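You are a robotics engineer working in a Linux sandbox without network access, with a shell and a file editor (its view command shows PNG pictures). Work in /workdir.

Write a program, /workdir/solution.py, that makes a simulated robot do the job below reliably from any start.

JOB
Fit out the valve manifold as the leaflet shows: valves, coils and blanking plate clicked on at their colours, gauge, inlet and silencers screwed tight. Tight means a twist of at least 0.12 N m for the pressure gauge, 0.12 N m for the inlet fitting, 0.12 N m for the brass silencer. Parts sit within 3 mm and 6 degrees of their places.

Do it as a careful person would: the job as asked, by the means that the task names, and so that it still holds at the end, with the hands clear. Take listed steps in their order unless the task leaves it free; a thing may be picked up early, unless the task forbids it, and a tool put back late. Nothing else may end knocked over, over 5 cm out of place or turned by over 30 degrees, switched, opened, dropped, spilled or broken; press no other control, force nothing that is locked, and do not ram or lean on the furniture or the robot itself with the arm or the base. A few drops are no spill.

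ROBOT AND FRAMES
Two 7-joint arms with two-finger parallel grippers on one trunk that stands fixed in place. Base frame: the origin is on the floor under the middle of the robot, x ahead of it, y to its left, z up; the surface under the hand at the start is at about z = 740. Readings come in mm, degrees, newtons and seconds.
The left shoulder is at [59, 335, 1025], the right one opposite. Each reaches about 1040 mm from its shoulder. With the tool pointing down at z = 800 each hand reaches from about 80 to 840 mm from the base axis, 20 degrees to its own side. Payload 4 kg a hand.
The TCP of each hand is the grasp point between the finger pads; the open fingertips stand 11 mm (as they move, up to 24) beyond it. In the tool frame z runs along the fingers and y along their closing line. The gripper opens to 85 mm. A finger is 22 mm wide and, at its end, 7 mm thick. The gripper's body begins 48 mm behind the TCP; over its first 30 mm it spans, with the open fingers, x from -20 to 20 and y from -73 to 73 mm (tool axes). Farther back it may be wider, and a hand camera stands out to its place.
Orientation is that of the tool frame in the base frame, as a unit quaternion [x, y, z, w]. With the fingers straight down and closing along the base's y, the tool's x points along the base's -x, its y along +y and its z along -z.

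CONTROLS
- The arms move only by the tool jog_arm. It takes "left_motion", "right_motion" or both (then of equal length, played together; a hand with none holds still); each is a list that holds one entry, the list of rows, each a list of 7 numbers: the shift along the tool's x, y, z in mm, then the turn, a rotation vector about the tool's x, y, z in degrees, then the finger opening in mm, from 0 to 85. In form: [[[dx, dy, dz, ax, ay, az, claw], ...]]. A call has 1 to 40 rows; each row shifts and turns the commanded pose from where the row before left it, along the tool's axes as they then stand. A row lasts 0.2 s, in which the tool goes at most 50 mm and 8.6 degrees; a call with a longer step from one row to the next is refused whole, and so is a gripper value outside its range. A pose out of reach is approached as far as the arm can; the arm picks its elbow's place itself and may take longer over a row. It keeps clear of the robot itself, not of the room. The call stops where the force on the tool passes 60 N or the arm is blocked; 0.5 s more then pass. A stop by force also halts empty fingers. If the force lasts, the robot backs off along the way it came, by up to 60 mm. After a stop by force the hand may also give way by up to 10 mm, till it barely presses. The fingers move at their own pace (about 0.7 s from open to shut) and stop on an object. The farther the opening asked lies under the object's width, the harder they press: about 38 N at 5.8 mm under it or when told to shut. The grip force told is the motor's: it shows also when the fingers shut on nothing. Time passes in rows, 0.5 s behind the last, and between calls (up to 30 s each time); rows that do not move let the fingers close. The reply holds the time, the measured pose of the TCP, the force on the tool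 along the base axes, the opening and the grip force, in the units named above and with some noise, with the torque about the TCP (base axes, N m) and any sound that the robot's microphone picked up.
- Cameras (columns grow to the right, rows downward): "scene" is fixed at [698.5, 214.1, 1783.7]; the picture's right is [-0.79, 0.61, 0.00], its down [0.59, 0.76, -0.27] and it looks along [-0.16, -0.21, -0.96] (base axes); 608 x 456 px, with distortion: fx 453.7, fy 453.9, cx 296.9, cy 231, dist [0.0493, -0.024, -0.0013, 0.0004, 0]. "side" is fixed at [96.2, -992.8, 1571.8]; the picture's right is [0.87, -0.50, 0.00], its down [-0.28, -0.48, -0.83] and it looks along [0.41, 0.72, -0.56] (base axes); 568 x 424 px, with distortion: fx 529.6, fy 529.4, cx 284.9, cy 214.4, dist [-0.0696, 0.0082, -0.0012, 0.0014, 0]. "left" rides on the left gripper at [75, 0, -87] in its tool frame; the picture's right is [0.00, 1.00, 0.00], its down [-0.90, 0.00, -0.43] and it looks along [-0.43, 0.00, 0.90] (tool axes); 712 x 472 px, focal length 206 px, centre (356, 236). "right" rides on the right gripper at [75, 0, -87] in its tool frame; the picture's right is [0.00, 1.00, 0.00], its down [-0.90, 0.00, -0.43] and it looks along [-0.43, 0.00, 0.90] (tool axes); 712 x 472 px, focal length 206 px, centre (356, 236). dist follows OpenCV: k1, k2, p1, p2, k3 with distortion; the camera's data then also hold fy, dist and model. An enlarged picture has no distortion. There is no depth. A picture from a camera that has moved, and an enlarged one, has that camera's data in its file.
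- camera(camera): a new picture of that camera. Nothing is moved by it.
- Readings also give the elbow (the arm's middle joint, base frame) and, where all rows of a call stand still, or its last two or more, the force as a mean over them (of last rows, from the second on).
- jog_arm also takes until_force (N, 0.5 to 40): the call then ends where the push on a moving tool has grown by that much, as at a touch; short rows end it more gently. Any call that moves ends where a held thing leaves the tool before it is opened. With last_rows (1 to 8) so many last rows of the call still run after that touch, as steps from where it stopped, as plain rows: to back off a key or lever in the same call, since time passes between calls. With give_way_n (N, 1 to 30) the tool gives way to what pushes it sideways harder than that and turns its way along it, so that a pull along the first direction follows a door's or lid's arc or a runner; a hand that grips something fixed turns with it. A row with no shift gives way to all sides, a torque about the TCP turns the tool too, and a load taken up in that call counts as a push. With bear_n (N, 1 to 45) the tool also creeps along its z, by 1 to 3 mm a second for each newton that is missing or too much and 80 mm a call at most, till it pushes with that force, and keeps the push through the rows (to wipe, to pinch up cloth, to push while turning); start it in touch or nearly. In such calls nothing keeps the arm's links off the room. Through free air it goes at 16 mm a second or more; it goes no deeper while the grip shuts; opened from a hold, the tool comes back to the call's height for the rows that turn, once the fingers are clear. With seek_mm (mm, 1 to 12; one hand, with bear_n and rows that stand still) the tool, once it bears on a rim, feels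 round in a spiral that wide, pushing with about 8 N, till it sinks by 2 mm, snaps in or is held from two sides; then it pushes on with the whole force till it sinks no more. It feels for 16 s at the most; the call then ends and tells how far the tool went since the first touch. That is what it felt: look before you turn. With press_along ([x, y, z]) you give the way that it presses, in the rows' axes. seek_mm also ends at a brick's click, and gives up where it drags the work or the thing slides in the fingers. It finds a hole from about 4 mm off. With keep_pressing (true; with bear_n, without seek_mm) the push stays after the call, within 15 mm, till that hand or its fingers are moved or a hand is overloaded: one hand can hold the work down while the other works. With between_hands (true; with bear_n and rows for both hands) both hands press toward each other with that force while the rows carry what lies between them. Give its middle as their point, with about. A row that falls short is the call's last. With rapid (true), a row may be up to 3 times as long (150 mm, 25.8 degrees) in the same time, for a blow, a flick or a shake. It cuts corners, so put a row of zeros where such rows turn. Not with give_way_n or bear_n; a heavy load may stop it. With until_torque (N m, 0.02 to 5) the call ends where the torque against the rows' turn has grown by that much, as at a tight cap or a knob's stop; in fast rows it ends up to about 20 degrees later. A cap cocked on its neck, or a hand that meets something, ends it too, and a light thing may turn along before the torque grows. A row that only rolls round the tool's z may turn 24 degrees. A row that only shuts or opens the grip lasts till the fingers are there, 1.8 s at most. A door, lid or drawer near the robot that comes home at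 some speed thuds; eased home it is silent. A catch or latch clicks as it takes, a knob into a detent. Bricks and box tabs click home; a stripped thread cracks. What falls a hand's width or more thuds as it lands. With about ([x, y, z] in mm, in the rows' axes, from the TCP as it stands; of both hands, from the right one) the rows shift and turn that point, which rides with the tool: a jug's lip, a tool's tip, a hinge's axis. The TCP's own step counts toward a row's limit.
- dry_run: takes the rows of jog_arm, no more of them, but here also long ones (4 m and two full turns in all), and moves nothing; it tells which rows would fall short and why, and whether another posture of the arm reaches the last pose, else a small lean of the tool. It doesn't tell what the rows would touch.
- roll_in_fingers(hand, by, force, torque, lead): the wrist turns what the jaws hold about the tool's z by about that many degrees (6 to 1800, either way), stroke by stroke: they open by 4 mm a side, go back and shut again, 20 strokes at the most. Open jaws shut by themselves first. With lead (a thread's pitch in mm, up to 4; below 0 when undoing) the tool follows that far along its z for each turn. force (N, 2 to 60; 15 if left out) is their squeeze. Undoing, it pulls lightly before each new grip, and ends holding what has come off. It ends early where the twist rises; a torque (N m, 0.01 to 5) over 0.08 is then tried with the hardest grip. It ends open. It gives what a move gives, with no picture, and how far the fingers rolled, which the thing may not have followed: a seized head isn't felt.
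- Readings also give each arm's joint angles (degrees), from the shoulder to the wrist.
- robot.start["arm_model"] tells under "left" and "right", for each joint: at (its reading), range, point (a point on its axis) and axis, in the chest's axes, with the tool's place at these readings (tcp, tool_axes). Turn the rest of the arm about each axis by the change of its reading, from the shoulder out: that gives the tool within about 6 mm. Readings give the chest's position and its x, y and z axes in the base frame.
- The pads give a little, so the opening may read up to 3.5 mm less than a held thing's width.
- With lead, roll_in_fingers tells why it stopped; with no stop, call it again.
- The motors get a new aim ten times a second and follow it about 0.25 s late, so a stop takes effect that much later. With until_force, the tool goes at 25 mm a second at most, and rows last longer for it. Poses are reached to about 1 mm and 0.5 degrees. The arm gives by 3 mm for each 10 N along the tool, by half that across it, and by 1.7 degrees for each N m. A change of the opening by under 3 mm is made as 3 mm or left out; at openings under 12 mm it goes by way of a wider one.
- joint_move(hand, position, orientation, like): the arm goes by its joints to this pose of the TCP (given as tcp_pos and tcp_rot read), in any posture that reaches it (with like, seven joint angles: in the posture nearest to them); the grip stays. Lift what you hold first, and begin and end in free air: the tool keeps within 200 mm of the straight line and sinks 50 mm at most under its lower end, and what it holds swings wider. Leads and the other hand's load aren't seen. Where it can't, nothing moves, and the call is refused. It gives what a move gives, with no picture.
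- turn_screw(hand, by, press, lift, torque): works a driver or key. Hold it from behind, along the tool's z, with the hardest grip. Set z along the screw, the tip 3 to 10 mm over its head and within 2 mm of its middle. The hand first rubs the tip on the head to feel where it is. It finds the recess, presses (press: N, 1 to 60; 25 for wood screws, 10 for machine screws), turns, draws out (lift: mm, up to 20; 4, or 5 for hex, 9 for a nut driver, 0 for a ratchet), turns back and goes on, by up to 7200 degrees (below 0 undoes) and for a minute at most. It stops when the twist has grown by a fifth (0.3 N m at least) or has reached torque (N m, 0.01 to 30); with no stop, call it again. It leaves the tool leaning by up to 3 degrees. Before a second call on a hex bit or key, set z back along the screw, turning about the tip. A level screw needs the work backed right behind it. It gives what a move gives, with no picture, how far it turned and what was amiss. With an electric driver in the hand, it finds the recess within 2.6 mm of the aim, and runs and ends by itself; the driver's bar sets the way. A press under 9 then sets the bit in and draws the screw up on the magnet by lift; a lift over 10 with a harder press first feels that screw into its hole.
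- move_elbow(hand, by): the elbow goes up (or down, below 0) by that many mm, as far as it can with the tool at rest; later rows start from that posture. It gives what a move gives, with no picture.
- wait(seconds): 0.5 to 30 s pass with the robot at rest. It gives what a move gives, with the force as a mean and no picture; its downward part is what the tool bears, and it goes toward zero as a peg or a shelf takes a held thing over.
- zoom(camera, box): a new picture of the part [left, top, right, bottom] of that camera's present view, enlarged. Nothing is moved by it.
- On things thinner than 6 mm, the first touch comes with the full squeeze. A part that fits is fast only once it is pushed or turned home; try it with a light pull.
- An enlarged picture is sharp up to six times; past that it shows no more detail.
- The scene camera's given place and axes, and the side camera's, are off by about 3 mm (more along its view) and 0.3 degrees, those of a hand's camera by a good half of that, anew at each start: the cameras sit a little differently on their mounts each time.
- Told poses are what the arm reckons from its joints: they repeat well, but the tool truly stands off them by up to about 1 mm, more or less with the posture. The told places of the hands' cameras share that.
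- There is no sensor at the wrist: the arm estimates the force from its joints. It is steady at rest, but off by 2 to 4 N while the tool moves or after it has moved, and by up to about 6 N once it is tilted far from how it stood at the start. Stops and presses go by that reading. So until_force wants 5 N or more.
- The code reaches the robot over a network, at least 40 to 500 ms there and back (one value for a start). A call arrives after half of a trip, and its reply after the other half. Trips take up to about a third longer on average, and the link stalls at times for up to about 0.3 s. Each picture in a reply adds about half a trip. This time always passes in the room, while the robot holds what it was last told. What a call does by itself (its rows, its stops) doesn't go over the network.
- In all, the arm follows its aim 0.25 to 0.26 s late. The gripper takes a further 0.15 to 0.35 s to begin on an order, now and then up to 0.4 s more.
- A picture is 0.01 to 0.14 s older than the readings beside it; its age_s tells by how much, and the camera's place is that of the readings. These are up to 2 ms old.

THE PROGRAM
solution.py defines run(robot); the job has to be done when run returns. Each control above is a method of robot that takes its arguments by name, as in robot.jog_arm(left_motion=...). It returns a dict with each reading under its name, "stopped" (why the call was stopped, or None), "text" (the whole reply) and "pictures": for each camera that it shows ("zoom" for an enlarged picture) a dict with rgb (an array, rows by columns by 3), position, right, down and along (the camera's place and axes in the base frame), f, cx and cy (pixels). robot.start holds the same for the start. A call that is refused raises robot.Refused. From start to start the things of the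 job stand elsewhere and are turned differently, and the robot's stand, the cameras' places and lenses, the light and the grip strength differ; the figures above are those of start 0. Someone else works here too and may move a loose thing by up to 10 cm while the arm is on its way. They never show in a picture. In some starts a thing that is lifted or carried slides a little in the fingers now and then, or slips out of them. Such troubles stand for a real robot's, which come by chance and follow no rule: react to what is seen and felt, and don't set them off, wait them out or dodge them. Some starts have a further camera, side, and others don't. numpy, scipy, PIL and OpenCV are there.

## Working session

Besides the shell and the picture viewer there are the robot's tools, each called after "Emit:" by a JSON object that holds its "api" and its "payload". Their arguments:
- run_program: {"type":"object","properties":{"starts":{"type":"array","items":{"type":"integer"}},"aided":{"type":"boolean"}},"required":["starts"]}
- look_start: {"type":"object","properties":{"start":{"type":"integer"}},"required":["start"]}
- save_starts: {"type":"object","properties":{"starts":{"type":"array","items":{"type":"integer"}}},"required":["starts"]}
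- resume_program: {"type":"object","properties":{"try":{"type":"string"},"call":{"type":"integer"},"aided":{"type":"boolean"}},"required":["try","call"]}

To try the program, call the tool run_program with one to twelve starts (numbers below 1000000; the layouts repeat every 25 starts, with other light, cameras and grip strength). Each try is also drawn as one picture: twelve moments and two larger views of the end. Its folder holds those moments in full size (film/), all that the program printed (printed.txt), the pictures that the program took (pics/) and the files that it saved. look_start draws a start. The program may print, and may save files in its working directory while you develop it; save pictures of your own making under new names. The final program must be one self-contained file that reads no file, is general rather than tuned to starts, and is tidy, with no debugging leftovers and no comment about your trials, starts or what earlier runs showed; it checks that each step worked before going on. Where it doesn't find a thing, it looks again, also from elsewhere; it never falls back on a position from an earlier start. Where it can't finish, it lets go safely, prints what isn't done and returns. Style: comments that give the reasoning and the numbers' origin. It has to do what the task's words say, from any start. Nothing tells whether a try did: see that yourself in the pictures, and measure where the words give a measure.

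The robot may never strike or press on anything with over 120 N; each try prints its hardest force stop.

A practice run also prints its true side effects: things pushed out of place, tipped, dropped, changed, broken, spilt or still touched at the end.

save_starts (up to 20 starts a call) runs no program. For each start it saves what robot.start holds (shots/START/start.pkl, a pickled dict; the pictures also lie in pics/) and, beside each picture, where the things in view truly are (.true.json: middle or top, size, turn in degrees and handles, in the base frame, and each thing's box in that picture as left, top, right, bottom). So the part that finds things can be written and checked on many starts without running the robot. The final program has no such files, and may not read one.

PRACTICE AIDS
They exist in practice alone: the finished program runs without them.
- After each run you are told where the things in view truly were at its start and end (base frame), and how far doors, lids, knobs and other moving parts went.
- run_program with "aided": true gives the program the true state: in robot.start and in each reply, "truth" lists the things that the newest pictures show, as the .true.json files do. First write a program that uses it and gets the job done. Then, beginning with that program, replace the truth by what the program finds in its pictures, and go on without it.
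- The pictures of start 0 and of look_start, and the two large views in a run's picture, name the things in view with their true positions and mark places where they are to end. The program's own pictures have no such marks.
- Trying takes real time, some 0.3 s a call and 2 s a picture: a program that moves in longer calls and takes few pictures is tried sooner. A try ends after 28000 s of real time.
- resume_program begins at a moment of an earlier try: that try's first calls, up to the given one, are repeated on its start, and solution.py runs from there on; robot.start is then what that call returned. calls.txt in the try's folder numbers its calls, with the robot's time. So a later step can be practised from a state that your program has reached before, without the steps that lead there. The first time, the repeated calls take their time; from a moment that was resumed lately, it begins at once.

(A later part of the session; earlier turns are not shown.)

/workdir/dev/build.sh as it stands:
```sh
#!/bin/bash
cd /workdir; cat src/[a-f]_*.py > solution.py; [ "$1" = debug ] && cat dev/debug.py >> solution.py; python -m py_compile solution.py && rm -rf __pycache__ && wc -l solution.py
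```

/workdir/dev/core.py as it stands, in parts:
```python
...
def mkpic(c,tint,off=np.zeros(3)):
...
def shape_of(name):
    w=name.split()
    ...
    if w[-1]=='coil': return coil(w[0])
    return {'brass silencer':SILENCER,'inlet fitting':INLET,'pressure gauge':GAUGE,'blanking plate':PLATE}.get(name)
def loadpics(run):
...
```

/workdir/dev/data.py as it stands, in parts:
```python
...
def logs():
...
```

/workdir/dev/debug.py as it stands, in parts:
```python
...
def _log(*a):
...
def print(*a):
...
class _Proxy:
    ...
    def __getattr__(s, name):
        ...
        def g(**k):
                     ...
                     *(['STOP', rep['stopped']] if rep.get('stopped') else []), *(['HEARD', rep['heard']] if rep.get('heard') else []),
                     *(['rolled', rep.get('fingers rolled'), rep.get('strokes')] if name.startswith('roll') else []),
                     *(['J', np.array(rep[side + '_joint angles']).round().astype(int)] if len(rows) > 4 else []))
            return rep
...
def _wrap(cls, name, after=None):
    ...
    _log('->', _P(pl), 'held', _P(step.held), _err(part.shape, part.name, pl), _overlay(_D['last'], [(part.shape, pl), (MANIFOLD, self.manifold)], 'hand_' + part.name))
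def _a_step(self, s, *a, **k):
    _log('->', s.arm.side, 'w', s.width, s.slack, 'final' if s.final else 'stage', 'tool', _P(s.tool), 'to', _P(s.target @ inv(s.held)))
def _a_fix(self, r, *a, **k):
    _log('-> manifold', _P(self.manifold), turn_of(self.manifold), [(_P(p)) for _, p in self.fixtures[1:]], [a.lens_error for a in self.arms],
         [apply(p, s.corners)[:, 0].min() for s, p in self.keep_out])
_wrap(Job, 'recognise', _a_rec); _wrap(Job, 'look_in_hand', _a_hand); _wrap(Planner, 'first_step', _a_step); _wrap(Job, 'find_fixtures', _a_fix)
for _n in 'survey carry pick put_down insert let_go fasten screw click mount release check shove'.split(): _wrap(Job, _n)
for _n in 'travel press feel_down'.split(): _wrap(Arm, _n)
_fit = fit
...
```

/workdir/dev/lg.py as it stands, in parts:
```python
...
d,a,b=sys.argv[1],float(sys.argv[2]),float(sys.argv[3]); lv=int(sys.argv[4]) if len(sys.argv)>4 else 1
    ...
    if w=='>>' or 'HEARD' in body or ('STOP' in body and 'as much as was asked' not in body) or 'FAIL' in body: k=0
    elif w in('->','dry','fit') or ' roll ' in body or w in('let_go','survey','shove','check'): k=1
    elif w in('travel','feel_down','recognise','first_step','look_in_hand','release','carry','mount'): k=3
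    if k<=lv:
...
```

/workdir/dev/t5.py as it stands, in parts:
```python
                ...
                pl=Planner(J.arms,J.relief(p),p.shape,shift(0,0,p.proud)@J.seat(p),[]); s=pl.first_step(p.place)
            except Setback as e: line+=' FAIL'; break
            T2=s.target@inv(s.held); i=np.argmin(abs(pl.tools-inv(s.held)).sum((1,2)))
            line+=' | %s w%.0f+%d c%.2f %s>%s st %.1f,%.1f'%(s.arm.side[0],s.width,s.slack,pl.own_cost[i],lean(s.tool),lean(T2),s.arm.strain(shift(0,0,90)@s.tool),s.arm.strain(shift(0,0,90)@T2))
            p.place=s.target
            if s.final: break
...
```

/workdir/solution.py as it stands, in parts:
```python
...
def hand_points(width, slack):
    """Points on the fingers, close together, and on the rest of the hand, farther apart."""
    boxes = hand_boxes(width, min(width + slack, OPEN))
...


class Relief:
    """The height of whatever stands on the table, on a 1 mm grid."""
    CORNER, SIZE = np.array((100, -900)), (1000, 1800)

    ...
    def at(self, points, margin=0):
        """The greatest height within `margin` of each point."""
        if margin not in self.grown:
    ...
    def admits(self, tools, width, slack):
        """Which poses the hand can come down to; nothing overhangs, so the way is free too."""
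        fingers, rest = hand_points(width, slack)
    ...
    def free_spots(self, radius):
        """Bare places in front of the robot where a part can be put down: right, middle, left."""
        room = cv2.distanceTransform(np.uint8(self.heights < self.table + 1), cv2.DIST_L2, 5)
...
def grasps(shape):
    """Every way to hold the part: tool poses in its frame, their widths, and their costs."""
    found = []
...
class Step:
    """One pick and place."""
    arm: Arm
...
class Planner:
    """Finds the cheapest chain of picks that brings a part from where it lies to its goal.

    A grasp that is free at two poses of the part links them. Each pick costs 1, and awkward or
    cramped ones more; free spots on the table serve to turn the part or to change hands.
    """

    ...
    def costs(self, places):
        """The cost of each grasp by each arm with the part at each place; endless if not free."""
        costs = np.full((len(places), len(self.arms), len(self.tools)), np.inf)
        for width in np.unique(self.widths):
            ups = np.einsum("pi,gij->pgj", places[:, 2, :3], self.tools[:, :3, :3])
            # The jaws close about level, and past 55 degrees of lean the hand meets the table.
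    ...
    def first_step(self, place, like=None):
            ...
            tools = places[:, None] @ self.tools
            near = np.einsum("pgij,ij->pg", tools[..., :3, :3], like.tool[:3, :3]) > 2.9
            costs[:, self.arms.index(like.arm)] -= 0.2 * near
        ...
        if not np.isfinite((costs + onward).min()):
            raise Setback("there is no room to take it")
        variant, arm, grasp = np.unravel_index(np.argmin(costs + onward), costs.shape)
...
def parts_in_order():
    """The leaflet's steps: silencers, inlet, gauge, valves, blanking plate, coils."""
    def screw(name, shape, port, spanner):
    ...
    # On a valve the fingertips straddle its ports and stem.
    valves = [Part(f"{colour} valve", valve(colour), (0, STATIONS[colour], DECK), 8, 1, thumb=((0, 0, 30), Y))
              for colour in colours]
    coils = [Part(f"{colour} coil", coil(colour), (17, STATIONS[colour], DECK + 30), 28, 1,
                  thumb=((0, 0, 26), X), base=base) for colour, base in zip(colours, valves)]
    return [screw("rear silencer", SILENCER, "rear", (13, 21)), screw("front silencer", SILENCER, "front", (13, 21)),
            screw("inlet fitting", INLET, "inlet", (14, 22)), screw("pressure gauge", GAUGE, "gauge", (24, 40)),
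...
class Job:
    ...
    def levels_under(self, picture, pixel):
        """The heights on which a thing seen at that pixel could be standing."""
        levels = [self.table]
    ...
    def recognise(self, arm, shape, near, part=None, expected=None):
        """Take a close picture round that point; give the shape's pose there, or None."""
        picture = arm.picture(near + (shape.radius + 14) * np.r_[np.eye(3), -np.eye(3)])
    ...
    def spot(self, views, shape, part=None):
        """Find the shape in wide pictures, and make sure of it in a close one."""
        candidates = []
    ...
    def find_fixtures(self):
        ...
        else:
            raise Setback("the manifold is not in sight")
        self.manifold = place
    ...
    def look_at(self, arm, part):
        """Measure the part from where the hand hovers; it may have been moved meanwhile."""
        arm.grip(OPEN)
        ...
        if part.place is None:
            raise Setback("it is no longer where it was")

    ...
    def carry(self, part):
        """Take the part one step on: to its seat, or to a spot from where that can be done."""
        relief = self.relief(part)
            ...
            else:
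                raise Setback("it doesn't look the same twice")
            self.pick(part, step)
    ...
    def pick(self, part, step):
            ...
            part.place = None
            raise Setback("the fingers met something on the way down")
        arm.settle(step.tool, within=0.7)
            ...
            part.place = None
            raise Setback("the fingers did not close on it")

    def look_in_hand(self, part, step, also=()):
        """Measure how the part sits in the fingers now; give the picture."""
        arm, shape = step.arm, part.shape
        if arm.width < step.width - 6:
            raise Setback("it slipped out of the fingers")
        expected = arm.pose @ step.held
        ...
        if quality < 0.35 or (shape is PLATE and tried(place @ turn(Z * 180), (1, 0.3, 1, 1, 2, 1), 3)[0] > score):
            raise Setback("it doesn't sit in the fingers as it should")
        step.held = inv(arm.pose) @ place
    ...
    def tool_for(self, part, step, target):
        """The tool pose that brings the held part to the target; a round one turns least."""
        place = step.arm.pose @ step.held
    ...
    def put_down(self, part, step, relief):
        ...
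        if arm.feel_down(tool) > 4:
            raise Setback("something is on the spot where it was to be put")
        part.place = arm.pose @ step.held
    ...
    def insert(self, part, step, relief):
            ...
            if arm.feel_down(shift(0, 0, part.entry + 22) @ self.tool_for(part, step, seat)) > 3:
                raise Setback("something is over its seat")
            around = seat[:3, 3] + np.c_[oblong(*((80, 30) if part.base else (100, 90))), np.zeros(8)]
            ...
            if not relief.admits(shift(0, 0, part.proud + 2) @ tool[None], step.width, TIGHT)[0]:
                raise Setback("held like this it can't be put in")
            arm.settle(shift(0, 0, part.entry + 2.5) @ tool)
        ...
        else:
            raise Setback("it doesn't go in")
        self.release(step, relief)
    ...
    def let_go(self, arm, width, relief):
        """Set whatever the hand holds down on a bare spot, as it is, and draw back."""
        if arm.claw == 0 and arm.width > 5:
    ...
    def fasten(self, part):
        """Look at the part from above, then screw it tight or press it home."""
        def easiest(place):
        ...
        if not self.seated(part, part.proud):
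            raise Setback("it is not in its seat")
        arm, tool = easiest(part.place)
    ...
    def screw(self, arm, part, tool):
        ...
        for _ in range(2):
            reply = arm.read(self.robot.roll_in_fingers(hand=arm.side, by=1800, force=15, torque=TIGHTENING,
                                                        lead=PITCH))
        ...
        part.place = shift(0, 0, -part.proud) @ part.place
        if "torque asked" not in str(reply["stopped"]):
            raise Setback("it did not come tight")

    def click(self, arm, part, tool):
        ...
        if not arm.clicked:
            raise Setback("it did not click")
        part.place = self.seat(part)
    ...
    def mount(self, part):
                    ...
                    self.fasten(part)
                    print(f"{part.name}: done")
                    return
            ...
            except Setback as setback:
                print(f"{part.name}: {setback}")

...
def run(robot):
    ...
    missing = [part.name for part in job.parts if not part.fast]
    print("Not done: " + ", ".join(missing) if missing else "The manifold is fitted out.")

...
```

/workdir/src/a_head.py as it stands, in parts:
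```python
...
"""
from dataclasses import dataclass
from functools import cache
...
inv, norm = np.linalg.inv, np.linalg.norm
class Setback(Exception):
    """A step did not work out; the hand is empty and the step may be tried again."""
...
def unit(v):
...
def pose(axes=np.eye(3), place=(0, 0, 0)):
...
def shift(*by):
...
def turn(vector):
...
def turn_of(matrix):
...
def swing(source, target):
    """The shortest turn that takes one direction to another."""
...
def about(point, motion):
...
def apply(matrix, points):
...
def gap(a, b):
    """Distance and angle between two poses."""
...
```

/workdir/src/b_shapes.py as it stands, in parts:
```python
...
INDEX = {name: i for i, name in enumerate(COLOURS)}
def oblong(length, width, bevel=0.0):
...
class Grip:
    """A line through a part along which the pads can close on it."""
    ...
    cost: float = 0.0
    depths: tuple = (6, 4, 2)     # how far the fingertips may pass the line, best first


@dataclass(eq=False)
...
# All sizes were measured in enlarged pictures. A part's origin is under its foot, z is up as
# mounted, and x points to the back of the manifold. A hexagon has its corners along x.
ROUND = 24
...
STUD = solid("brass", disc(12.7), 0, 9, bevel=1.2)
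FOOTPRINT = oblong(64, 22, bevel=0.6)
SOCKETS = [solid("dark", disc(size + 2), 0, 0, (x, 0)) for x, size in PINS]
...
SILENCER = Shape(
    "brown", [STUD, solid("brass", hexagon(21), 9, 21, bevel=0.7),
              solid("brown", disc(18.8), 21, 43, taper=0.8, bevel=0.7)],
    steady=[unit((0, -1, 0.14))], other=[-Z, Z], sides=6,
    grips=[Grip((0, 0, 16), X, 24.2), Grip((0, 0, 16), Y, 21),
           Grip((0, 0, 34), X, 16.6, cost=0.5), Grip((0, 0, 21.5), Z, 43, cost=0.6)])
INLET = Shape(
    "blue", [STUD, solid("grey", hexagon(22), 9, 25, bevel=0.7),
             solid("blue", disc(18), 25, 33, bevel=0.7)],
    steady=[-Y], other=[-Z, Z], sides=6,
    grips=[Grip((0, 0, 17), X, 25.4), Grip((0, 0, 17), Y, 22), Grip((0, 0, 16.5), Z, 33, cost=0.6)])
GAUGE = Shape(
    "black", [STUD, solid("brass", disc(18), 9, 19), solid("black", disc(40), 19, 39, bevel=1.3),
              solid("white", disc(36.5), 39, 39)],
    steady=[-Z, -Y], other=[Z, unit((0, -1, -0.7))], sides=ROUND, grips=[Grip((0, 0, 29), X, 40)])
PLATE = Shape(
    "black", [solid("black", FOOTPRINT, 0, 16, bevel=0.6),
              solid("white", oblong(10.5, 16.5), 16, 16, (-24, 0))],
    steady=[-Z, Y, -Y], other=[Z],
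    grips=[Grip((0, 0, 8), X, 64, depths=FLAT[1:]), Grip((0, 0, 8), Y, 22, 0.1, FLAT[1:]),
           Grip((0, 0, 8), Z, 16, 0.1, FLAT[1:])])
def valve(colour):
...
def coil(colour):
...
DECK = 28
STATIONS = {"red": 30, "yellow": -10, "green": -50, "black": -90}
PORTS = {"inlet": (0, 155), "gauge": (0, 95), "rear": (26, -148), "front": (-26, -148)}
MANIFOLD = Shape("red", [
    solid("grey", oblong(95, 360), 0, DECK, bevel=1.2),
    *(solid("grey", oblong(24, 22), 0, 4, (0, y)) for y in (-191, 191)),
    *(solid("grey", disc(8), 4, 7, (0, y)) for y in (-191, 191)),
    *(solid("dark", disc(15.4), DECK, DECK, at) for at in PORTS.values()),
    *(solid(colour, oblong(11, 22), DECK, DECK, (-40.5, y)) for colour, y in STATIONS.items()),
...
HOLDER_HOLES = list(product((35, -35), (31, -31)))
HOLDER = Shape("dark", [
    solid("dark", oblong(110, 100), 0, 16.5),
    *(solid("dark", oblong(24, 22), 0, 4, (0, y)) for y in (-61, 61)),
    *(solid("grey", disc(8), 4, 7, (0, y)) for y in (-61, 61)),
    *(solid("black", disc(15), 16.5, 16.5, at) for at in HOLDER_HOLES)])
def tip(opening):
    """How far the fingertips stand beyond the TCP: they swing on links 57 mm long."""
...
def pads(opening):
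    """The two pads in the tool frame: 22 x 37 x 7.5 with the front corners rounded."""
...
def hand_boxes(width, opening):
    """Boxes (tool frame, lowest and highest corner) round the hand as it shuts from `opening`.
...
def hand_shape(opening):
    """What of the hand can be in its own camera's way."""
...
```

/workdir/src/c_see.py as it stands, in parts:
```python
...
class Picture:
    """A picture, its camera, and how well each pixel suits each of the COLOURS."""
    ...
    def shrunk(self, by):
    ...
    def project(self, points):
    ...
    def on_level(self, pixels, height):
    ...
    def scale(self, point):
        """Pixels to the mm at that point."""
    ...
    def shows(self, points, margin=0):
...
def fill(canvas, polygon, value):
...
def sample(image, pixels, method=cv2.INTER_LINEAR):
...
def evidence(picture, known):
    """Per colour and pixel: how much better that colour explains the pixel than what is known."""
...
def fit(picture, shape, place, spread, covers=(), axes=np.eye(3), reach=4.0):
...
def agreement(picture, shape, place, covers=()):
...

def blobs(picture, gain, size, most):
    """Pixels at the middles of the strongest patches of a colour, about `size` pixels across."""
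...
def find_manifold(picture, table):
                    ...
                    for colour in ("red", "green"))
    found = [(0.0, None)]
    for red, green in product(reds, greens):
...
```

View /workdir/v/a.png

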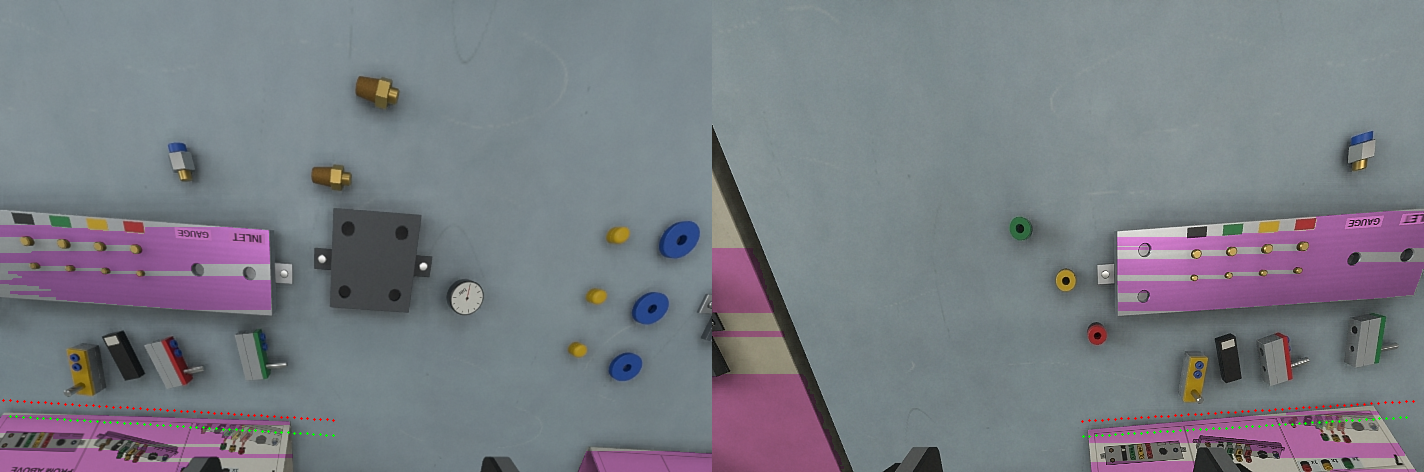

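```bash
cd /workdir; cat > src/d_arm.py <<'EOF'


# ------------------------------------------------------------------ moving an arm

DOWN = pose(np.c_[-X, Y, -Z])
# The hand camera in the tool frame and its lens, from the robot's data.
LENS = pose(np.c_[Y, (-0.903, 0, -0.43), (-0.43, 0, 0.903)], (75, 0, -87))
FOCAL, FRAME = 206.0, np.array((712, 472))
WIDE = (146, 0, 566, 278)       # the part of the camera's frame that the open fingers leave free
UPPER_ARM, FOREARM, WRIST = 421, 314, 310      # lengths between the joints of the arm model
OPEN = 85
HAND = np.array([corner for box in hand_boxes(0, OPEN) for corner in product(*box.T)])
# Pressing down, the arm gives 1 mm for 1.35 N and is pushed 0.24 mm outward meanwhile.
STIFFNESS, CREEP = 1.35, 0.24


def ramp(value, easy, limit):
    """A cost that is 0 up to `easy`, 1 at `limit`, and endless beyond."""
    share = np.maximum((value - easy) / (limit - easy), 0)
    return np.where(share > 1, np.inf, share ** 2)


class Arm:
    def __init__(self, robot, side):
        self.robot, self.side = robot, side
        self.outward = Y if side == "left" else -Y
        chest = pose(np.transpose(robot.start["chest axes"]), robot.start["chest position"])
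        self.shoulder = apply(chest, robot.start["arm_model"][side]["point"][1])
        self.claw = OPEN
        self.tint, self.lens_error, self.calibrated = None, np.zeros(3), False
        self.clicked = False
        self.read(robot.start)

    def read(self, reply):
        def reading(name):
            return np.array(reply[f"{self.side}_{name}"], float)

        self.pose = pose(Rotation.from_quat(reading("tcp_rot")).as_matrix(), reading("tcp_pos"))
        self.force, self.width = reading("contact_force"), float(reading("width"))
        self.elbow, self.joints = reading("elbow"), reading("joint angles")
        self.clicked |= "snap" in str(reply.get("heard"))
        return reply

    def call(self, control, **arguments):
        try:
            return self.read(getattr(self.robot, control)(**arguments))
        except self.robot.Refused as refusal:
            raise Setback(f"{control} was refused: {refusal}") from refusal

    def posture(self, tools):
        """Where elbow and wrist are at these poses: the elbow keeps up and 20 degrees outward."""
        wrist = tools[..., :3, 3] - WRIST * tools[..., :3, 2]
        length = norm(wrist - self.shoulder, axis=-1, keepdims=True)
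        ahead, lean = (wrist - self.shoulder) / length, Z + 0.35 * self.outward
        along = (UPPER_ARM ** 2 - FOREARM ** 2 + length ** 2) / (2 * length)
        aside = unit(lean - ahead * (ahead @ lean)[..., None])
        out = np.sqrt(np.maximum(UPPER_ARM ** 2 - along ** 2, 0))
        return self.shoulder + ahead * along + aside * out, wrist

    def wrist_angles(self, tools):
        """The wrist's bend and its roll about the tool's z, which ends at +-175."""
        elbow, wrist = self.posture(tools)
        forearm, fingers = unit(wrist - elbow), tools[..., :3, 2]
        hinge = np.cross(fingers, forearm) * np.copysign(1, self.joints[5])
        bend = np.arctan2(norm(hinge, axis=-1), (forearm * fingers).sum(-1))
        roll = np.arctan2((hinge * tools[..., :3, 0]).sum(-1), (hinge * tools[..., :3, 1]).sum(-1))
        return np.degrees(bend), np.degrees(roll)

    def strain(self, tools):
        """How near these poses are to the arm's limits; endless where it can't get there."""
        wrist = self.posture(tools)[1]
        length = norm(wrist - self.shoulder, axis=-1)
        bend, roll = self.wrist_angles(tools)
        return (0.5 * ramp(length, 670, 726) + 0.5 * ramp(-length, -380, -300)
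                + 0.5 * ramp(bend, 90, 110) + ramp(-bend, -45, -18)     # a straight wrist may flip
                + 0.6 * ramp(abs(roll), 115, 160)
                + ramp(-wrist[..., 0], -350, -230)                      # clear of the trunk
                + ramp(-wrist @ self.outward, -50, 480))                # and little across it

    def motion(self, poses):
        rows = [[*step[:3, 3].tolist(), *turn_of(step).tolist(), float(self.claw)]
                for step in (inv(a) @ b for a, b in zip(poses, poses[1:]))]
        return {f"{self.side}_motion": [rows]}

    def reaches(self, path):
        try:
            reply = self.robot.dry_run(**self.motion([self.pose, *path]))
        except self.robot.Refused:
            return False
        return not str(reply.get(f"{self.side} hand would fall short")).startswith("row")

    def follow(self, path, pace=45.0, rest=0, **options):
        """Go straight from pose to pose at `pace` mm a row; give the reason if stopped."""
        poses = [self.pose]
        for end in path:
            start = poses[-1]
            distance, angle = gap(start, end)
            count = int(max(distance / pace, angle / 8.0)) + 1      # a row may turn 8.6 degrees
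            poses += [shift((end - start)[:3, 3] * t) @ start @ turn(turn_of(inv(start) @ end) * t)
                      for t in np.arange(1, count + 1) / count]
        poses += poses[-1:] * rest
        for first in range(0, len(poses) - 1, 40):
            reply = self.call("jog_arm", **self.motion(poses[first:first + 41]), **options)
            if reply["stopped"]:
                return reply["stopped"]
        return None

    def nudge(self, by, **options):
        return self.follow([shift(by) @ self.pose], rest=1, **options)

    def settle(self, target, within=0.6):
        """Go to a pose nearby and take out what the arm falls short."""
        for _ in range(3):
            distance, angle = gap(self.pose, target)
            if distance < within and angle < 0.6:
                break
            # Each move adds a scatter of about 0.4 mm, so a small miss is not made up in full.
            spare = (self.pose - target)[:3, 3] * 0.3 * (distance < 2)
            self.follow([shift(spare) @ target], pace=15, rest=2)

    def feel_down(self, target):
        """Go to a pose below; stop at a touch. Give how far short the tool ended."""
        free = self.force
        for _ in range(2):
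            # The force reading drifts as the arm moves, so a stop is not always a touch.
            if not self.follow([target], pace=5, rest=1, until_force=8) or norm(self.force - free) > 6:
                break
        return self.pose[2, 3] - target[2, 3]

    def grip(self, opening):
        self.claw = min(opening, OPEN)
        if abs(self.claw - self.width) > 1:
            self.follow([self.pose])

    def press(self, force, depth):
        """Push down in short steps until the force, the depth or a click; then let the push go.

        Gives how far down the tool went.
        """
        start, free, ordered = self.pose[:3, 3], self.force, np.zeros(3)
        inward = unit((self.shoulder - start) * (1, 1, 0))
        self.clicked = False
        for _ in range(20):
            load, sunk = self.force - free, start[2] - self.pose[2, 3]
            if load[2] > force - 1 or sunk > depth - 0.3 or self.clicked:
                break
            down = np.clip(min((force - load[2]) / STIFFNESS, depth - sunk), 1.5, 5)
            step = -Z * down
            if -ordered[2] - sunk > 1:      # in touch: keep the push from turning sideways
                step = step + CREEP * down * inward + 0.1 * load * (1, 1, 0)
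            ordered += step
            if self.nudge(step):
                return start[2] - self.pose[2, 3]
        sunk = start[2] - self.pose[2, 3]
        self.nudge(self.pose[:3, 3] - start - ordered)
        return sunk

    def routes(self, target, floor, load):
        """Ways to a place over the target that keep hand and load above `floor`, best first."""
        points = np.vstack([HAND, *load])

        def lifted(tool):
            placed = apply(tool, points)
            return shift(0, 0, max((floor(placed) - placed[:, 2]).max(), 0)) @ tool

        # An orientation is a lean from straight down and a roll. The roll goes the way round
        # that keeps the last joint off its ends; the right arm's joints count the other way.
        start = self.pose
        leans = [turn_of(swing(-Z, tool[:3, 2])) for tool in (start, target)]
        rolls = [turn_of(inv(turn(lean) @ DOWN) @ tool)[2] for lean, tool in zip(leans, (start, target))]
        wanted = self.wrist_angles(target)[1] - self.joints[6] * self.outward[1]
        roll = wanted + (rolls[1] - rolls[0] - wanted + 180) % 360 - 180

        def route(roll, bow):
            count = int(max(gap(start, target)[0] / 90, abs(roll) / 24, norm(leans[1] - leans[0]) / 16)) + 1
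            return [lifted(shift(start[:3, 3] * (1 - t) + target[:3, 3] * t)
                           @ turn(leans[0] * (1 - t) ** bow + leans[1] * t ** bow)
                           @ DOWN @ turn(Z * (rolls[0] + roll * t)))
                    for t in np.linspace(0, 1, count + 1)]

        # With a bow the hand straightens up on the way, which keeps the wrist bent.
        routes = sorted((route(roll, bow) for bow in (1, 2, 3)),
                        key=lambda path: np.minimum(self.strain(np.array(path)), 3).round(1).sum())
        return [*routes, route(roll - 360 * np.sign(roll), 2)]

    def travel(self, target, floor, load=()):
        """Rise, cross, and stop over the target."""
        for strayed in (140, 0):
            # Left to itself the elbow wanders; at the top of its swing it is clear of everything.
            if norm(self.elbow - self.posture(self.pose)[0]) > strayed:
                self.follow(self.routes(target, floor, load)[0][:1])
                self.call("move_elbow", hand=self.side, by=300)
            for path in self.routes(target, floor, load):
                if self.reaches([*path, target]):
                    stopped = self.follow(path, rest=1)
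                    if stopped:
                        raise Setback(f"the {self.side} arm was stopped: {stopped}")
                    self.settle(path[-1], within=2)
                    return
        raise Setback(f"the {self.side} arm can't reach the pose")

    def picture(self, points=None):
        """An enlarged picture of those points, or else a wide one."""
        box = WIDE
        if points is not None:
            local = apply(inv(self.pose @ LENS), points)
            pixels = np.clip(FRAME / 2 + FOCAL * local[:, :2] / np.maximum(local[:, 2:], 1), 0, FRAME)
            # Pictures are sharp up to six times.
            size = FRAME * np.clip((np.ptp(pixels, axis=0) / FRAME).max(), 1 / 6, 1)
            corner = np.clip((pixels.min(0) + pixels.max(0) - size) / 2, 0, FRAME - size)
            box = np.rint([*corner, *(corner + size)]).astype(int).tolist()
        shot = self.robot.zoom(camera=self.side, box=list(box))["pictures"]["zoom"]
        rgb = np.ascontiguousarray(shot["rgb"], np.uint8)
        if self.tint is None:       # the first picture is a wide one, and mostly table
            self.tint = np.median(rgb.reshape(-1, 3), axis=0)
        eye = pose(np.c_[shot["right"], shot["down"], shot["along"]],
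                   shot["position"] + self.pose[:3, :3] @ self.lens_error)
        return Picture(rgb, eye, shot["f"], np.array((shot["cx"], shot["cy"])) - 0.5, self.tint)

    def calibrate(self):
        """The camera sits a few mm off its told place; the open pads show by how much."""
        if self.tint is None:
            self.picture()
        shape = pads(self.width)
        picture = self.picture(apply(self.pose, shape.corners * 1.15))
        seen, quality = fit(picture, shape, self.pose, (3, 3, 3, 0, 0, 0), (), self.pose[:3, :3], 5)
        if quality > 0.45:
            self.lens_error, self.calibrated = -(inv(self.pose) @ seen)[:3, 3], True

    def body(self):
        return hand_shape(self.width), self.pose
EOF
cat > src/e_plan.py <<'EOF'


# ------------------------------------------------------------------ choosing grasps

ROOMY, TIGHT = 16, 8        # by how much the fingers open wider than the part
HOVER = 90                  # about how high over a grasp the hand crosses


def surface(box, spacing):
    grid = np.stack(np.meshgrid(*(np.linspace(low, high, int((high - low) / spacing) + 2)
                                  for low, high in box.T)), -1).reshape(-1, 3)
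    return grid[(np.isclose(grid, box[0]) | np.isclose(grid, box[1])).any(1)]


@cache
def hand_points(width, slack):
    """Points on the fingers, close together, and on the rest of the hand, farther apart."""
    boxes = hand_boxes(width, min(width + slack, OPEN))
    fingers = [surface(box, 6) for box in boxes[:4]]
    rest = [surface(box, 18) for box in boxes[4:-1]] + [surface(boxes[-1], 60)]
    return np.float32(np.vstack(fingers)), np.float32(np.vstack(rest))


class Relief:
    """The height of whatever stands on the table, on a 1 mm grid."""
    CORNER, SIZE = np.array((100, -900)), (1000, 1800)

    def __init__(self, table, ground, bodies):
        self.table, self.grown = table, {}
        self.heights = np.float32(ground(np.indices(self.SIZE).transpose(1, 2, 0) + self.CORNER)).copy()
        solids = [apply(place, corners) for shape, place in bodies for _, corners in shape.solids]
        for points in sorted(solids, key=lambda points: points[:, 2].max()):
            hull = cv2.convexHull(np.float32(points[:, 1::-1] - self.CORNER[::-1]))[:, 0]
            fill(self.heights, hull, float(points[:, 2].max()))
        self.room = cv2.distanceTransform(np.uint8(self.heights < table + 1), cv2.DIST_L2, 5)

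    def cells(self, points):
        return tuple(np.clip(points[..., k] - np.float32(self.CORNER[k] - 0.5), 0, self.SIZE[k] - 1)
                     .astype(np.int32) for k in (0, 1))

    def at(self, points, margin=0):
        """The greatest height within `margin` of each point."""
        if margin not in self.grown:
            kernel = cv2.getStructuringElement(cv2.MORPH_ELLIPSE, (2 * margin + 1,) * 2)
            self.grown[margin] = cv2.dilate(self.heights, kernel)
        return self.grown[margin][self.cells(points)]

    def admits(self, tools, width, slack):
        """Which poses the hand can come down to; nothing overhangs, so the way is free too."""
        fingers, rest = hand_points(width, slack)
        free = np.ones(len(tools), bool)
        for points, margin, headroom in ((fingers, 4 if slack == ROOMY else 2, 0.8), (rest, 9, 4)):
            for batch in np.array_split(np.nonzero(free)[0], len(tools) // 2000 + 1):
                some = np.float32(tools[batch])
                placed = (some[:, :3, :3] @ points.T + some[:, :3, 3:]).transpose(0, 2, 1)
                free[batch] = (placed[..., 2] > self.at(placed, margin) + headroom).all(1)
        return free

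    def free_spots(self, radius):
        """Bare places in front of the robot where a part can be put down: right, middle, left."""
        spots = []
        for side in (-200, 0, 200):
            grid = np.array(list(product(range(370, 540, 10), range(side - 90, side + 100, 10))))
            space = self.room[self.cells(grid)]
            best = np.argmax(np.minimum(space, 90) - 0.2 * norm(grid - (450, side), axis=1))
            if space[best] > radius + 10:
                spots.append(np.r_[grid[best], self.table])
        return spots


@cache
def grasps(shape):
    """Every way to hold the part: tool poses in its frame, their widths, and their costs."""
    found = []
    for grip in shape.grips:
        across, boxes = np.roll(grip.axis, 1), hand_boxes(grip.width, grip.width + ROOMY)
        for angle, side, (rank, depth), aside in product(
                np.arange(0, 360, 7.5), (1, -1), enumerate(grip.depths), grip.asides):
            y, z = side * grip.axis, turn(grip.axis * angle)[:3, :3] @ across
            tool = pose(np.c_[np.cross(y, z), y, z], grip.point) @ shift(aside, 0, depth - tip(grip.width))
            # No bit of the part may be where the fingers or the palm are.
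            local = apply(inv(tool), shape.corners)
            if not any(((local > low + 0.5) & (local < high - 0.5)).all(1).any() for low, high in boxes):
                found.append((tool, grip.width, grip.cost + 0.05 * rank + 0.03 * abs(aside)))
    return tuple(np.array(column) for column in zip(*found))


def lean_of(tools):
    """The sine of the fingers' angle from straight down."""
    return norm(tools[..., :2, 2], axis=-1)


def penalty(shunned, arm, tools):
    """What went wrong once is made dearer: the same arm within 25 mm and 30 degrees."""
    return sum(0.7 * ((norm(tools[..., :3, 3] - tool[:3, 3], axis=-1) < 25)
                      & (np.einsum("...ij,ij", tools[..., :3, :3], tool[:3, :3]) > 2.7))
               for other, tool in shunned if other is arm)


@dataclass
class Step:
    """One pick and place."""
    arm: Arm
    tool: np.ndarray        # where the tool takes the part
    held: np.ndarray        # the part's pose in the tool frame
    width: float
    slack: float
    target: np.ndarray      # where the part is put
    final: bool             # whether that is its seat


class Planner:
    """Finds the cheapest chain of picks that brings a part from where it lies to its goal.

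    A grasp that is free at two poses of the part links them. Each pick costs 1, and awkward or
    cramped ones more; free spots on the table serve to turn the part or to change hands.
    """

    def __init__(self, arms, relief, shape, goal, shunned):
        self.arms, self.relief, self.shape, self.shunned = arms, relief, shape, shunned
        self.tools, self.widths, self.own_cost = grasps(shape)
        self.goals = self.alike(goal, ROUND if shape.sides > 1 else 1)
        # The last pick decides how true the part goes in: it should be a firm and upright one,
        # with the camera on the upper side, from where it sees both part and seat.
        tools = self.goals[:, None] @ self.tools
        view = 0.15 * lean_of(tools) + 0.5 * np.maximum(-tools[..., 2, 0], 0)
        self.finish = self.costs(self.goals) + self.own_cost + view[:, None]
        self.stages = self.detour = None

    @staticmethod
    def alike(place, count):
        return np.array([place @ turn(Z * 360 * k / count) for k in range(count)])

    def costs(self, places):
        """The cost of each grasp by each arm with the part at each place; endless if not free."""
        costs = np.full((len(places), len(self.arms), len(self.tools)), np.inf, np.float32)
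        ups = np.einsum("pi,gij->pgj", places[:, 2, :3], self.tools[:, :3, :3])
        # The jaws close about level, and past 55 degrees of lean the hand meets the table.
        sound = (abs(ups[..., 1]) < 0.35) & (ups[..., 2] < -0.57)
        for width in np.unique(self.widths):
            place, grasp = np.nonzero(sound & (self.widths == width))
            tools = places[place] @ self.tools[grasp]
            cost = np.array([arm.strain(shift(0, 0, HOVER) @ tools) + arm.strain(tools) / 2
                             + penalty(self.shunned, arm, tools) for arm in self.arms])
            cost += 2 * abs(tools[:, 2, 1]) + 0.12 * lean_of(tools)
            for slack, price in ((TIGHT, np.inf), (ROOMY, 0.25)):
                left = np.nonzero(np.isfinite(cost.min(0)))[0]
                cost[:, left[~self.relief.admits(tools[left], width, slack)]] += price
            costs[place, :, grasp] = cost.T
        return costs

    def plan_detours(self):
        rests = self.shape.rests[:len(self.shape.steady)]
        self.stages = np.array([shift(spot) @ turn(Z * yaw) @ rest for spot, rest, yaw in product(
            self.relief.free_spots(self.shape.radius), rests, range(0, 360, 30))]).reshape(-1, 4, 4)
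        costs = self.costs(self.stages)
        way = norm(self.stages[:, :3, 3] - self.goals[0, :3, 3], axis=1) / 3000
        onward = self.finish.min(0)
        for _ in range(2):
            worth = 1 + way + (costs + self.own_cost + onward).min((1, 2))
            self.detour = costs + worth[:, None, None]
            onward = np.minimum(onward, self.detour.min(0, initial=np.inf))

    def first_step(self, place, like=None):
        """The first pick of the best chain, or None; `like` is a step to keep to if about as good."""
        places = self.alike(place, self.shape.sides)
        costs = self.costs(places) + self.own_cost
        if like:
            tools = places[:, None] @ self.tools
            near = np.einsum("pgij,ij->pg", tools[..., :3, :3], like.tool[:3, :3]) > 2.9
            costs[:, self.arms.index(like.arm)] -= 0.3 * near
        onward = direct = self.finish.min(0)
        if (costs + direct).min() > 1 and self.stages is None:
            self.plan_detours()
        if self.stages is not None:
            onward = np.minimum(direct, self.detour.min(0, initial=np.inf))
        if not np.isfinite((costs + onward).min()):
            return None
        variant, arm, grasp = np.unravel_index(np.argmin(costs + onward), costs.shape)
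        final = direct[arm, grasp] <= onward[arm, grasp]
        targets, prices = (self.goals, self.finish) if final else (self.stages, self.detour)
        tool, width = places[variant] @ self.tools[grasp], self.widths[grasp]
        slack = ROOMY if self.relief.admits(tool[None], width, ROOMY)[0] else TIGHT
        return Step(self.arms[arm], tool, inv(self.tools[grasp]), width, slack,
                    targets[np.argmin(prices[:, arm, grasp])], final)


def plan_shove(arms, around, including, shape, place, shunned):
    """A straight push with shut fingers that takes a wedged part into the open: arm, from, to.

    `around` is the relief without the part, `including` the one with it.
    """
    corners, middle = apply(place, shape.corners), apply(place, shape.middle)
    bottom, top = corners[:, 2].min(), corners[:, 2].max()
    options = []
    for heading in range(0, 360, 15):
        frame = shift(*middle[:2], bottom + tip(0)) @ turn(Z * heading)
        way = frame[:3, 0]
        # The part itself must be free to go that way; a little scraping is allowed for.
        swept = corners + np.multiply.outer((15, 30, 45), way)[:, None]
        scraping = np.mean(around.at(swept) > swept[..., 2] + 2)
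        room = min(around.room[around.cells(middle + 45 * way)], shape.radius + 25)
        for back, aside, height, roll in product(range(20, 60, 8), (0, 8, -8, 16, -16), (4, 9, 14, 20),
                                                 range(0, 360, 90)):
            if scraping < 0.05 and bottom + height < top - 4:
                ends = [frame @ shift(x, aside, height) @ DOWN @ turn(Z * roll) for x in (-back, 12)]
                options.append((300 * scraping - room + abs(aside) + height / 2 + back / 20, *ends))
    if not options:
        raise Setback("there is no room to take it")
    costs, starts, ends = map(np.array, zip(*options))
    costs = np.array([costs + 30 * (arm.strain(starts) + arm.strain(ends) + penalty(shunned, arm, starts))
                      for arm in arms])
    for relief, t in ((including, 0), *((around, t) for t in (0.25, 0.5, 0.75, 1))):
        left = np.nonzero(np.isfinite(costs.min(0)))[0]
        costs[:, left[~relief.admits(starts[left] * (1 - t) + ends[left] * t, 0, 0)]] = np.inf
    if not np.isfinite(costs.min()):
        raise Setback("there is no room to take it")
    arm, best = np.unravel_index(np.argmin(costs), costs.shape)
    return arms[arm], starts[best], ends[best]
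EOF
python - <<'EOF'
s=open('/workdir/src/b_shapes.py').read()
s=s.replace("""    depths: tuple = (6, 4, 2)     # how far the fingertips may pass the line, best first
""","""    depths: tuple = (6, 4, 2)     # how far the fingertips may pass the line, best first
    asides: tuple = (0, 4, -4)    # how far off the pads' middle the line may be
""")
s=s.replace("""Grip((0, 0, 34), X, 16.6, cost=0.5), Grip((0, 0, 21.5), Z, 43, cost=0.6)])""",
"""Grip((0, 0, 34), X, 16.6, cost=0.5),
           Grip((0, 0, 21.5), Z, 43, cost=0.6), BY_THE_STUD])""")
s=s.replace("""Grip((0, 0, 16.5), Z, 33, cost=0.6)])""","""Grip((0, 0, 16.5), Z, 33, cost=0.6),
           BY_THE_STUD])""")
s=s.replace("""FOOTPRINT = oblong""","""BY_THE_STUD = Grip((0, 0, 4.5), X, 12.7, cost=0.7, depths=(5, 3), asides=(8, -8))
FOOTPRINT = oblong""")
open('/workdir/src/b_shapes.py','w').write(s)
EOF
cat > src/f_job.py <<'EOF'


# ------------------------------------------------------------------ the job

TIGHTENING = 0.3            # N m: well over the 0.12 asked, as the arm's torque reading is rough
PITCH = 1.337               # of the G1/4 threads; 4 mm of it are left when a stud stands in its port
CLICK_FORCE = 40            # push fits take up to 30 N, and the force reading is a few N off
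TRIES = 14                  # picks, fastenings and setbacks for one part
# Where the TCP goes to look over the table, as (x, y towards the arm's own side).
LOOKOUTS = ((590, 260), (470, 150), (620, 430), (680, 130), (450, 430))


@dataclass(eq=False)
class Part:
    name: str
    shape: Shape
    seat: tuple             # where its foot ends, in the manifold's frame
    entry: float            # how far above that it first meets the manifold or stem
    proud: float            # how far above that it stands before it is fastened
    spanner: tuple = None   # for a screw: the fingertips' height on it, and its width there
    thumb: tuple = None     # for a push fit: where the fingertips press, and the jaws' axis
    base: "Part" = None     # what it sits on, if not on the manifold
    place: np.ndarray = None
    turned: float = 0.0     # how far it has been screwed in
    clicked: bool = False
    fast: bool = False


def parts_in_order():
    """The leaflet's steps: silencers, inlet, gauge, valves, blanking plate, coils."""
    def screw(name, shape, port, spanner):
        return Part(name, shape, (*PORTS[port], DECK - 9), 9, 4, spanner=spanner)

    colours = ("red", "yellow", "green")
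    # On a valve the fingertips straddle its ports and stem.
    valves = [Part(f"{colour} valve", valve(colour), (0, STATIONS[colour], DECK), 8, 1,
                   thumb=((0, 0, 30), Y)) for colour in colours]
    coils = [Part(f"{colour} coil", coil(colour), (17, STATIONS[colour], DECK + 30), 28, 1,
                  thumb=((0, 0, 26), X), base=base) for colour, base in zip(colours, valves)]
    plate = Part("blanking plate", PLATE, (0, STATIONS["black"], DECK), 8, 1, thumb=((-5, 0, 16), X))
    return [screw("rear silencer", SILENCER, "rear", (13, 21)),
            screw("front silencer", SILENCER, "front", (13, 21)),
            screw("inlet fitting", INLET, "inlet", (14, 22)),
            screw("pressure gauge", GAUGE, "gauge", (24, 40)), *valves, plate, *coils]


class Job:
    def __init__(self, robot):
        self.arms = [Arm(robot, "left"), Arm(robot, "right")]
        self.parts = parts_in_order()
        self.table = 740.0          # as told; measured once the manifold is found
        self.manifold = np.eye(4)
        self.leaflet = np.inf       # how far behind the manifold's middle its foot is
        self.fixtures = []          # (shape, pose) of what is fixed to the table
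        self.holes = []             # where a stud can stand in a hole
        self.shunned = []           # (arm, tool pose) of tries that went wrong

    # ---- what is where

    def known(self, without=None):
        return [(part.shape, part.place) for part in self.parts
                if part is not without and part.place is not None]

    def seat(self, part):
        return self.manifold @ shift(part.seat)

    def seated(self, part):
        """Whether the part stands in its seat, fastened or not."""
        error = inv(self.seat(part)) @ part.place
        square = error[2, 2] if part.shape.sides > 1 else min(error[0, 0], error[2, 2])
        return (norm(error[:2, 3]) < 3 and -3 < error[2, 3] < part.proud + 3
                and square > np.cos(np.radians(6)))

    def ground(self, points):
        """The height of the table, or of the leaflet: it leans back by more than 1 in 3."""
        behind = (points[..., :2] - self.manifold[:2, 3]) @ self.manifold[:2, 0]
        return self.table + np.clip(3 * (behind - self.leaflet + 3), 0, 300)

    def floor(self, points):
        """How low the hand and its load may be on their way: over a valve stem, mounted or not."""
        tops = [apply(place, shape.corners)[:, 2].max() for shape, place in self.known()]
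        return np.maximum(max([self.table + 58, *tops]), self.ground(points)) + 15

    def relief(self, without=None):
        return Relief(self.table, self.ground, self.fixtures + self.known(without))

    def levels_under(self, picture, pixel):
        """The heights on which a thing seen at that pixel could be standing."""
        levels = [self.table]
        for shape, place in self.fixtures:
            size = shape.solids[0][1].max(0)
            spot = apply(inv(place), picture.on_level(pixel, self.table + size[2] + 15))
            if (abs(spot[:2]) < size[:2] + 5).all():
                levels.append(self.table + size[2])
        return levels + [hole[2] for hole in self.holes
                         if norm(picture.on_level(pixel, hole[2] + 25)[:2] - hole[:2]) < 15]

    def recognise(self, arm, shape, near, part=None):
        """Take a close picture round that point; give the shape's pose there, or None."""
        picture = arm.picture(near + (shape.radius + 14) * np.r_[np.eye(3), -np.eye(3)])
        if not picture.shows(near):
            return None
        coarse = picture.shrunk(min(0.9 / picture.scale(near), 1))
        gains, pixel = evidence(coarse, self.fixtures + self.known(part)), coarse.project(near)
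        guesses = sorted((guess for level in self.levels_under(coarse, pixel)
                          for guess in resting_guesses(coarse, gains, shape, pixel, level, 16)),
                         key=lambda guess: -guess[0])
        starts = [place for _, place in guesses[:4]]
        if part and part.place is not None:
            starts.insert(0, part.place)
        covers = [arm.body()]
        # One picture tells little of the height, so the thing is taken to rest on its level.
        best = max((judged_fit(picture, shape, start, (5, 5, 0.5, 0, 0, 15), covers) for start in starts),
                   key=lambda found: found.score)
        # Unless it clearly leans on something.
        leaning = judged_fit(picture, shape, best.place, (5, 5, 3, 10, 10, 15), covers)
        if leaning.score > best.score + 0.1:
            best = leaning
        return best.place if best.quality > 0.38 and best.score > 1.0 else None

    def spot(self, views, shape, part=None):
        """Find the shape in wide pictures, and make sure of it in a close one."""
        candidates = []
        for arm, picture in views:
            gains = evidence(picture, self.fixtures + self.known(part))
            pixels = blobs(picture, gains[INDEX[shape.key]], 10, 60)
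            # The leaflet pictures the same parts, and farther out lie the neighbours' things.
            local = apply(inv(self.manifold), picture.on_level(pixels, self.table + 10))
            for pixel in pixels[(abs(local[:, 1]) < 570) & (local[:, 0] < self.leaflet + 5)][:6]:
                for level in self.levels_under(picture, pixel):
                    guesses = resting_guesses(picture, gains, shape, pixel, level, shape.radius * 0.8)
                    candidates.append((*guesses[0], arm))
        refuted = []
        for score, place, arm in sorted(candidates, key=lambda candidate: -candidate[0]):
            middle = apply(place, shape.middle)
            if score < 300 or len(refuted) == 3:
                break
            if not any(other is arm and norm(middle - point) < 15 for other, point in refuted):
                found = self.recognise(arm, shape, middle, part)
                if found is not None:
                    return found
                refuted.append((arm, middle))
        return None

    def lookouts(self):
        """A wide picture from each hand, from one pair of places after the other."""
        for x, y in LOOKOUTS:
            for arm in self.arms:
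                self.stand(arm, X * x + arm.outward * y + Z * (self.table + 380))
            for arm in self.arms:
                if not arm.calibrated:
                    arm.calibrate()
            yield [(arm, arm.picture()) for arm in self.arms]

    def find_fixtures(self):
        for views in self.lookouts():
            score, self.manifold = max((find_manifold(picture, self.table) for _, picture in views),
                                       key=lambda found: found[0])
            if score > 0.3 and all(arm.calibrated for arm in self.arms):
                break
        if score <= 0.3:
            raise Setback("the manifold is not in sight")
        self.fixtures = [(MANIFOLD, self.manifold)]
        self.leaflet = min(find_leaflet(picture, self.manifold) for _, picture in views)
        holder = self.spot(views, HOLDER)
        # Each hand measures its end of the manifold from close by.
        close = []
        for arm in self.arms:
            end = apply(self.manifold, arm.outward * 70)
            self.use(arm)
            self.stand(arm, end - X * 30 + Z * 160)
            picture = arm.picture(end + np.c_[oblong(110, 260), np.full(8, DECK)])
            place, quality = fit(picture, MANIFOLD, self.manifold, (4, 4, 4, 0, 0, 1), [arm.body()])
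            if quality > 0.5:
                close.append(place)
        if close:
            close = np.array(close)
            self.manifold = shift(close[:, :3, 3].mean(0)) @ turn(turn_of(close).mean(0))
        self.table = self.manifold[2, 3]
        self.fixtures = [(MANIFOLD, self.manifold)]
        self.holes = [apply(self.manifold, (*at, DECK - 5)) for at in PORTS.values()]
        if holder is not None:
            holder[2, 3] = self.table
            self.fixtures.append((HOLDER, holder))
            self.holes += [apply(holder, (*at, 7)) for at in HOLDER_HOLES]

    def survey(self):
        """Find all loose parts anew, looking again from elsewhere while any is missing."""
        loose = [part for part in self.parts if not part.fast]
        for part in loose:
            part.place = None
        # The big and gaudy ones first: what is found no longer misleads the search for the rest.
        loose.sort(key=lambda part: (part.shape.key in ("black", "blue"), -part.shape.radius))
        for views in self.lookouts():
            for part in loose:
                if part.place is None:
                    part.place = self.spot(views, part.shape, part)
            if all(part.place is not None for part in loose):
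                break
        # The silencers are alike: the one nearer to the rear port goes there.
        rear, front = self.parts[:2]
        if not rear.fast and not front.fast:
            rear.place, front.place = sorted((rear.place, front.place), key=lambda place: (
                np.inf if place is None else gap(place, self.seat(rear))[0]))

    def look_at(self, arm, part):
        """Measure the part from where the hand hovers; it may have been moved meanwhile."""
        arm.grip(OPEN)
        part.place = self.recognise(arm, part.shape, apply(part.place, part.shape.middle), part)
        if part.place is None:
            raise Setback("it is no longer where it was")

    def look_in_hand(self, part, step, also=()):
        """Measure how the part sits in the fingers now; give the picture."""
        arm, shape = step.arm, part.shape
        if arm.width < step.width - 6:
            raise Setback("it slipped out of the fingers")
        expected = arm.pose @ step.held
        corners = apply(expected, shape.middle + (shape.corners - shape.middle) * 1.5)
        picture = arm.picture(np.vstack([corners, *also]))
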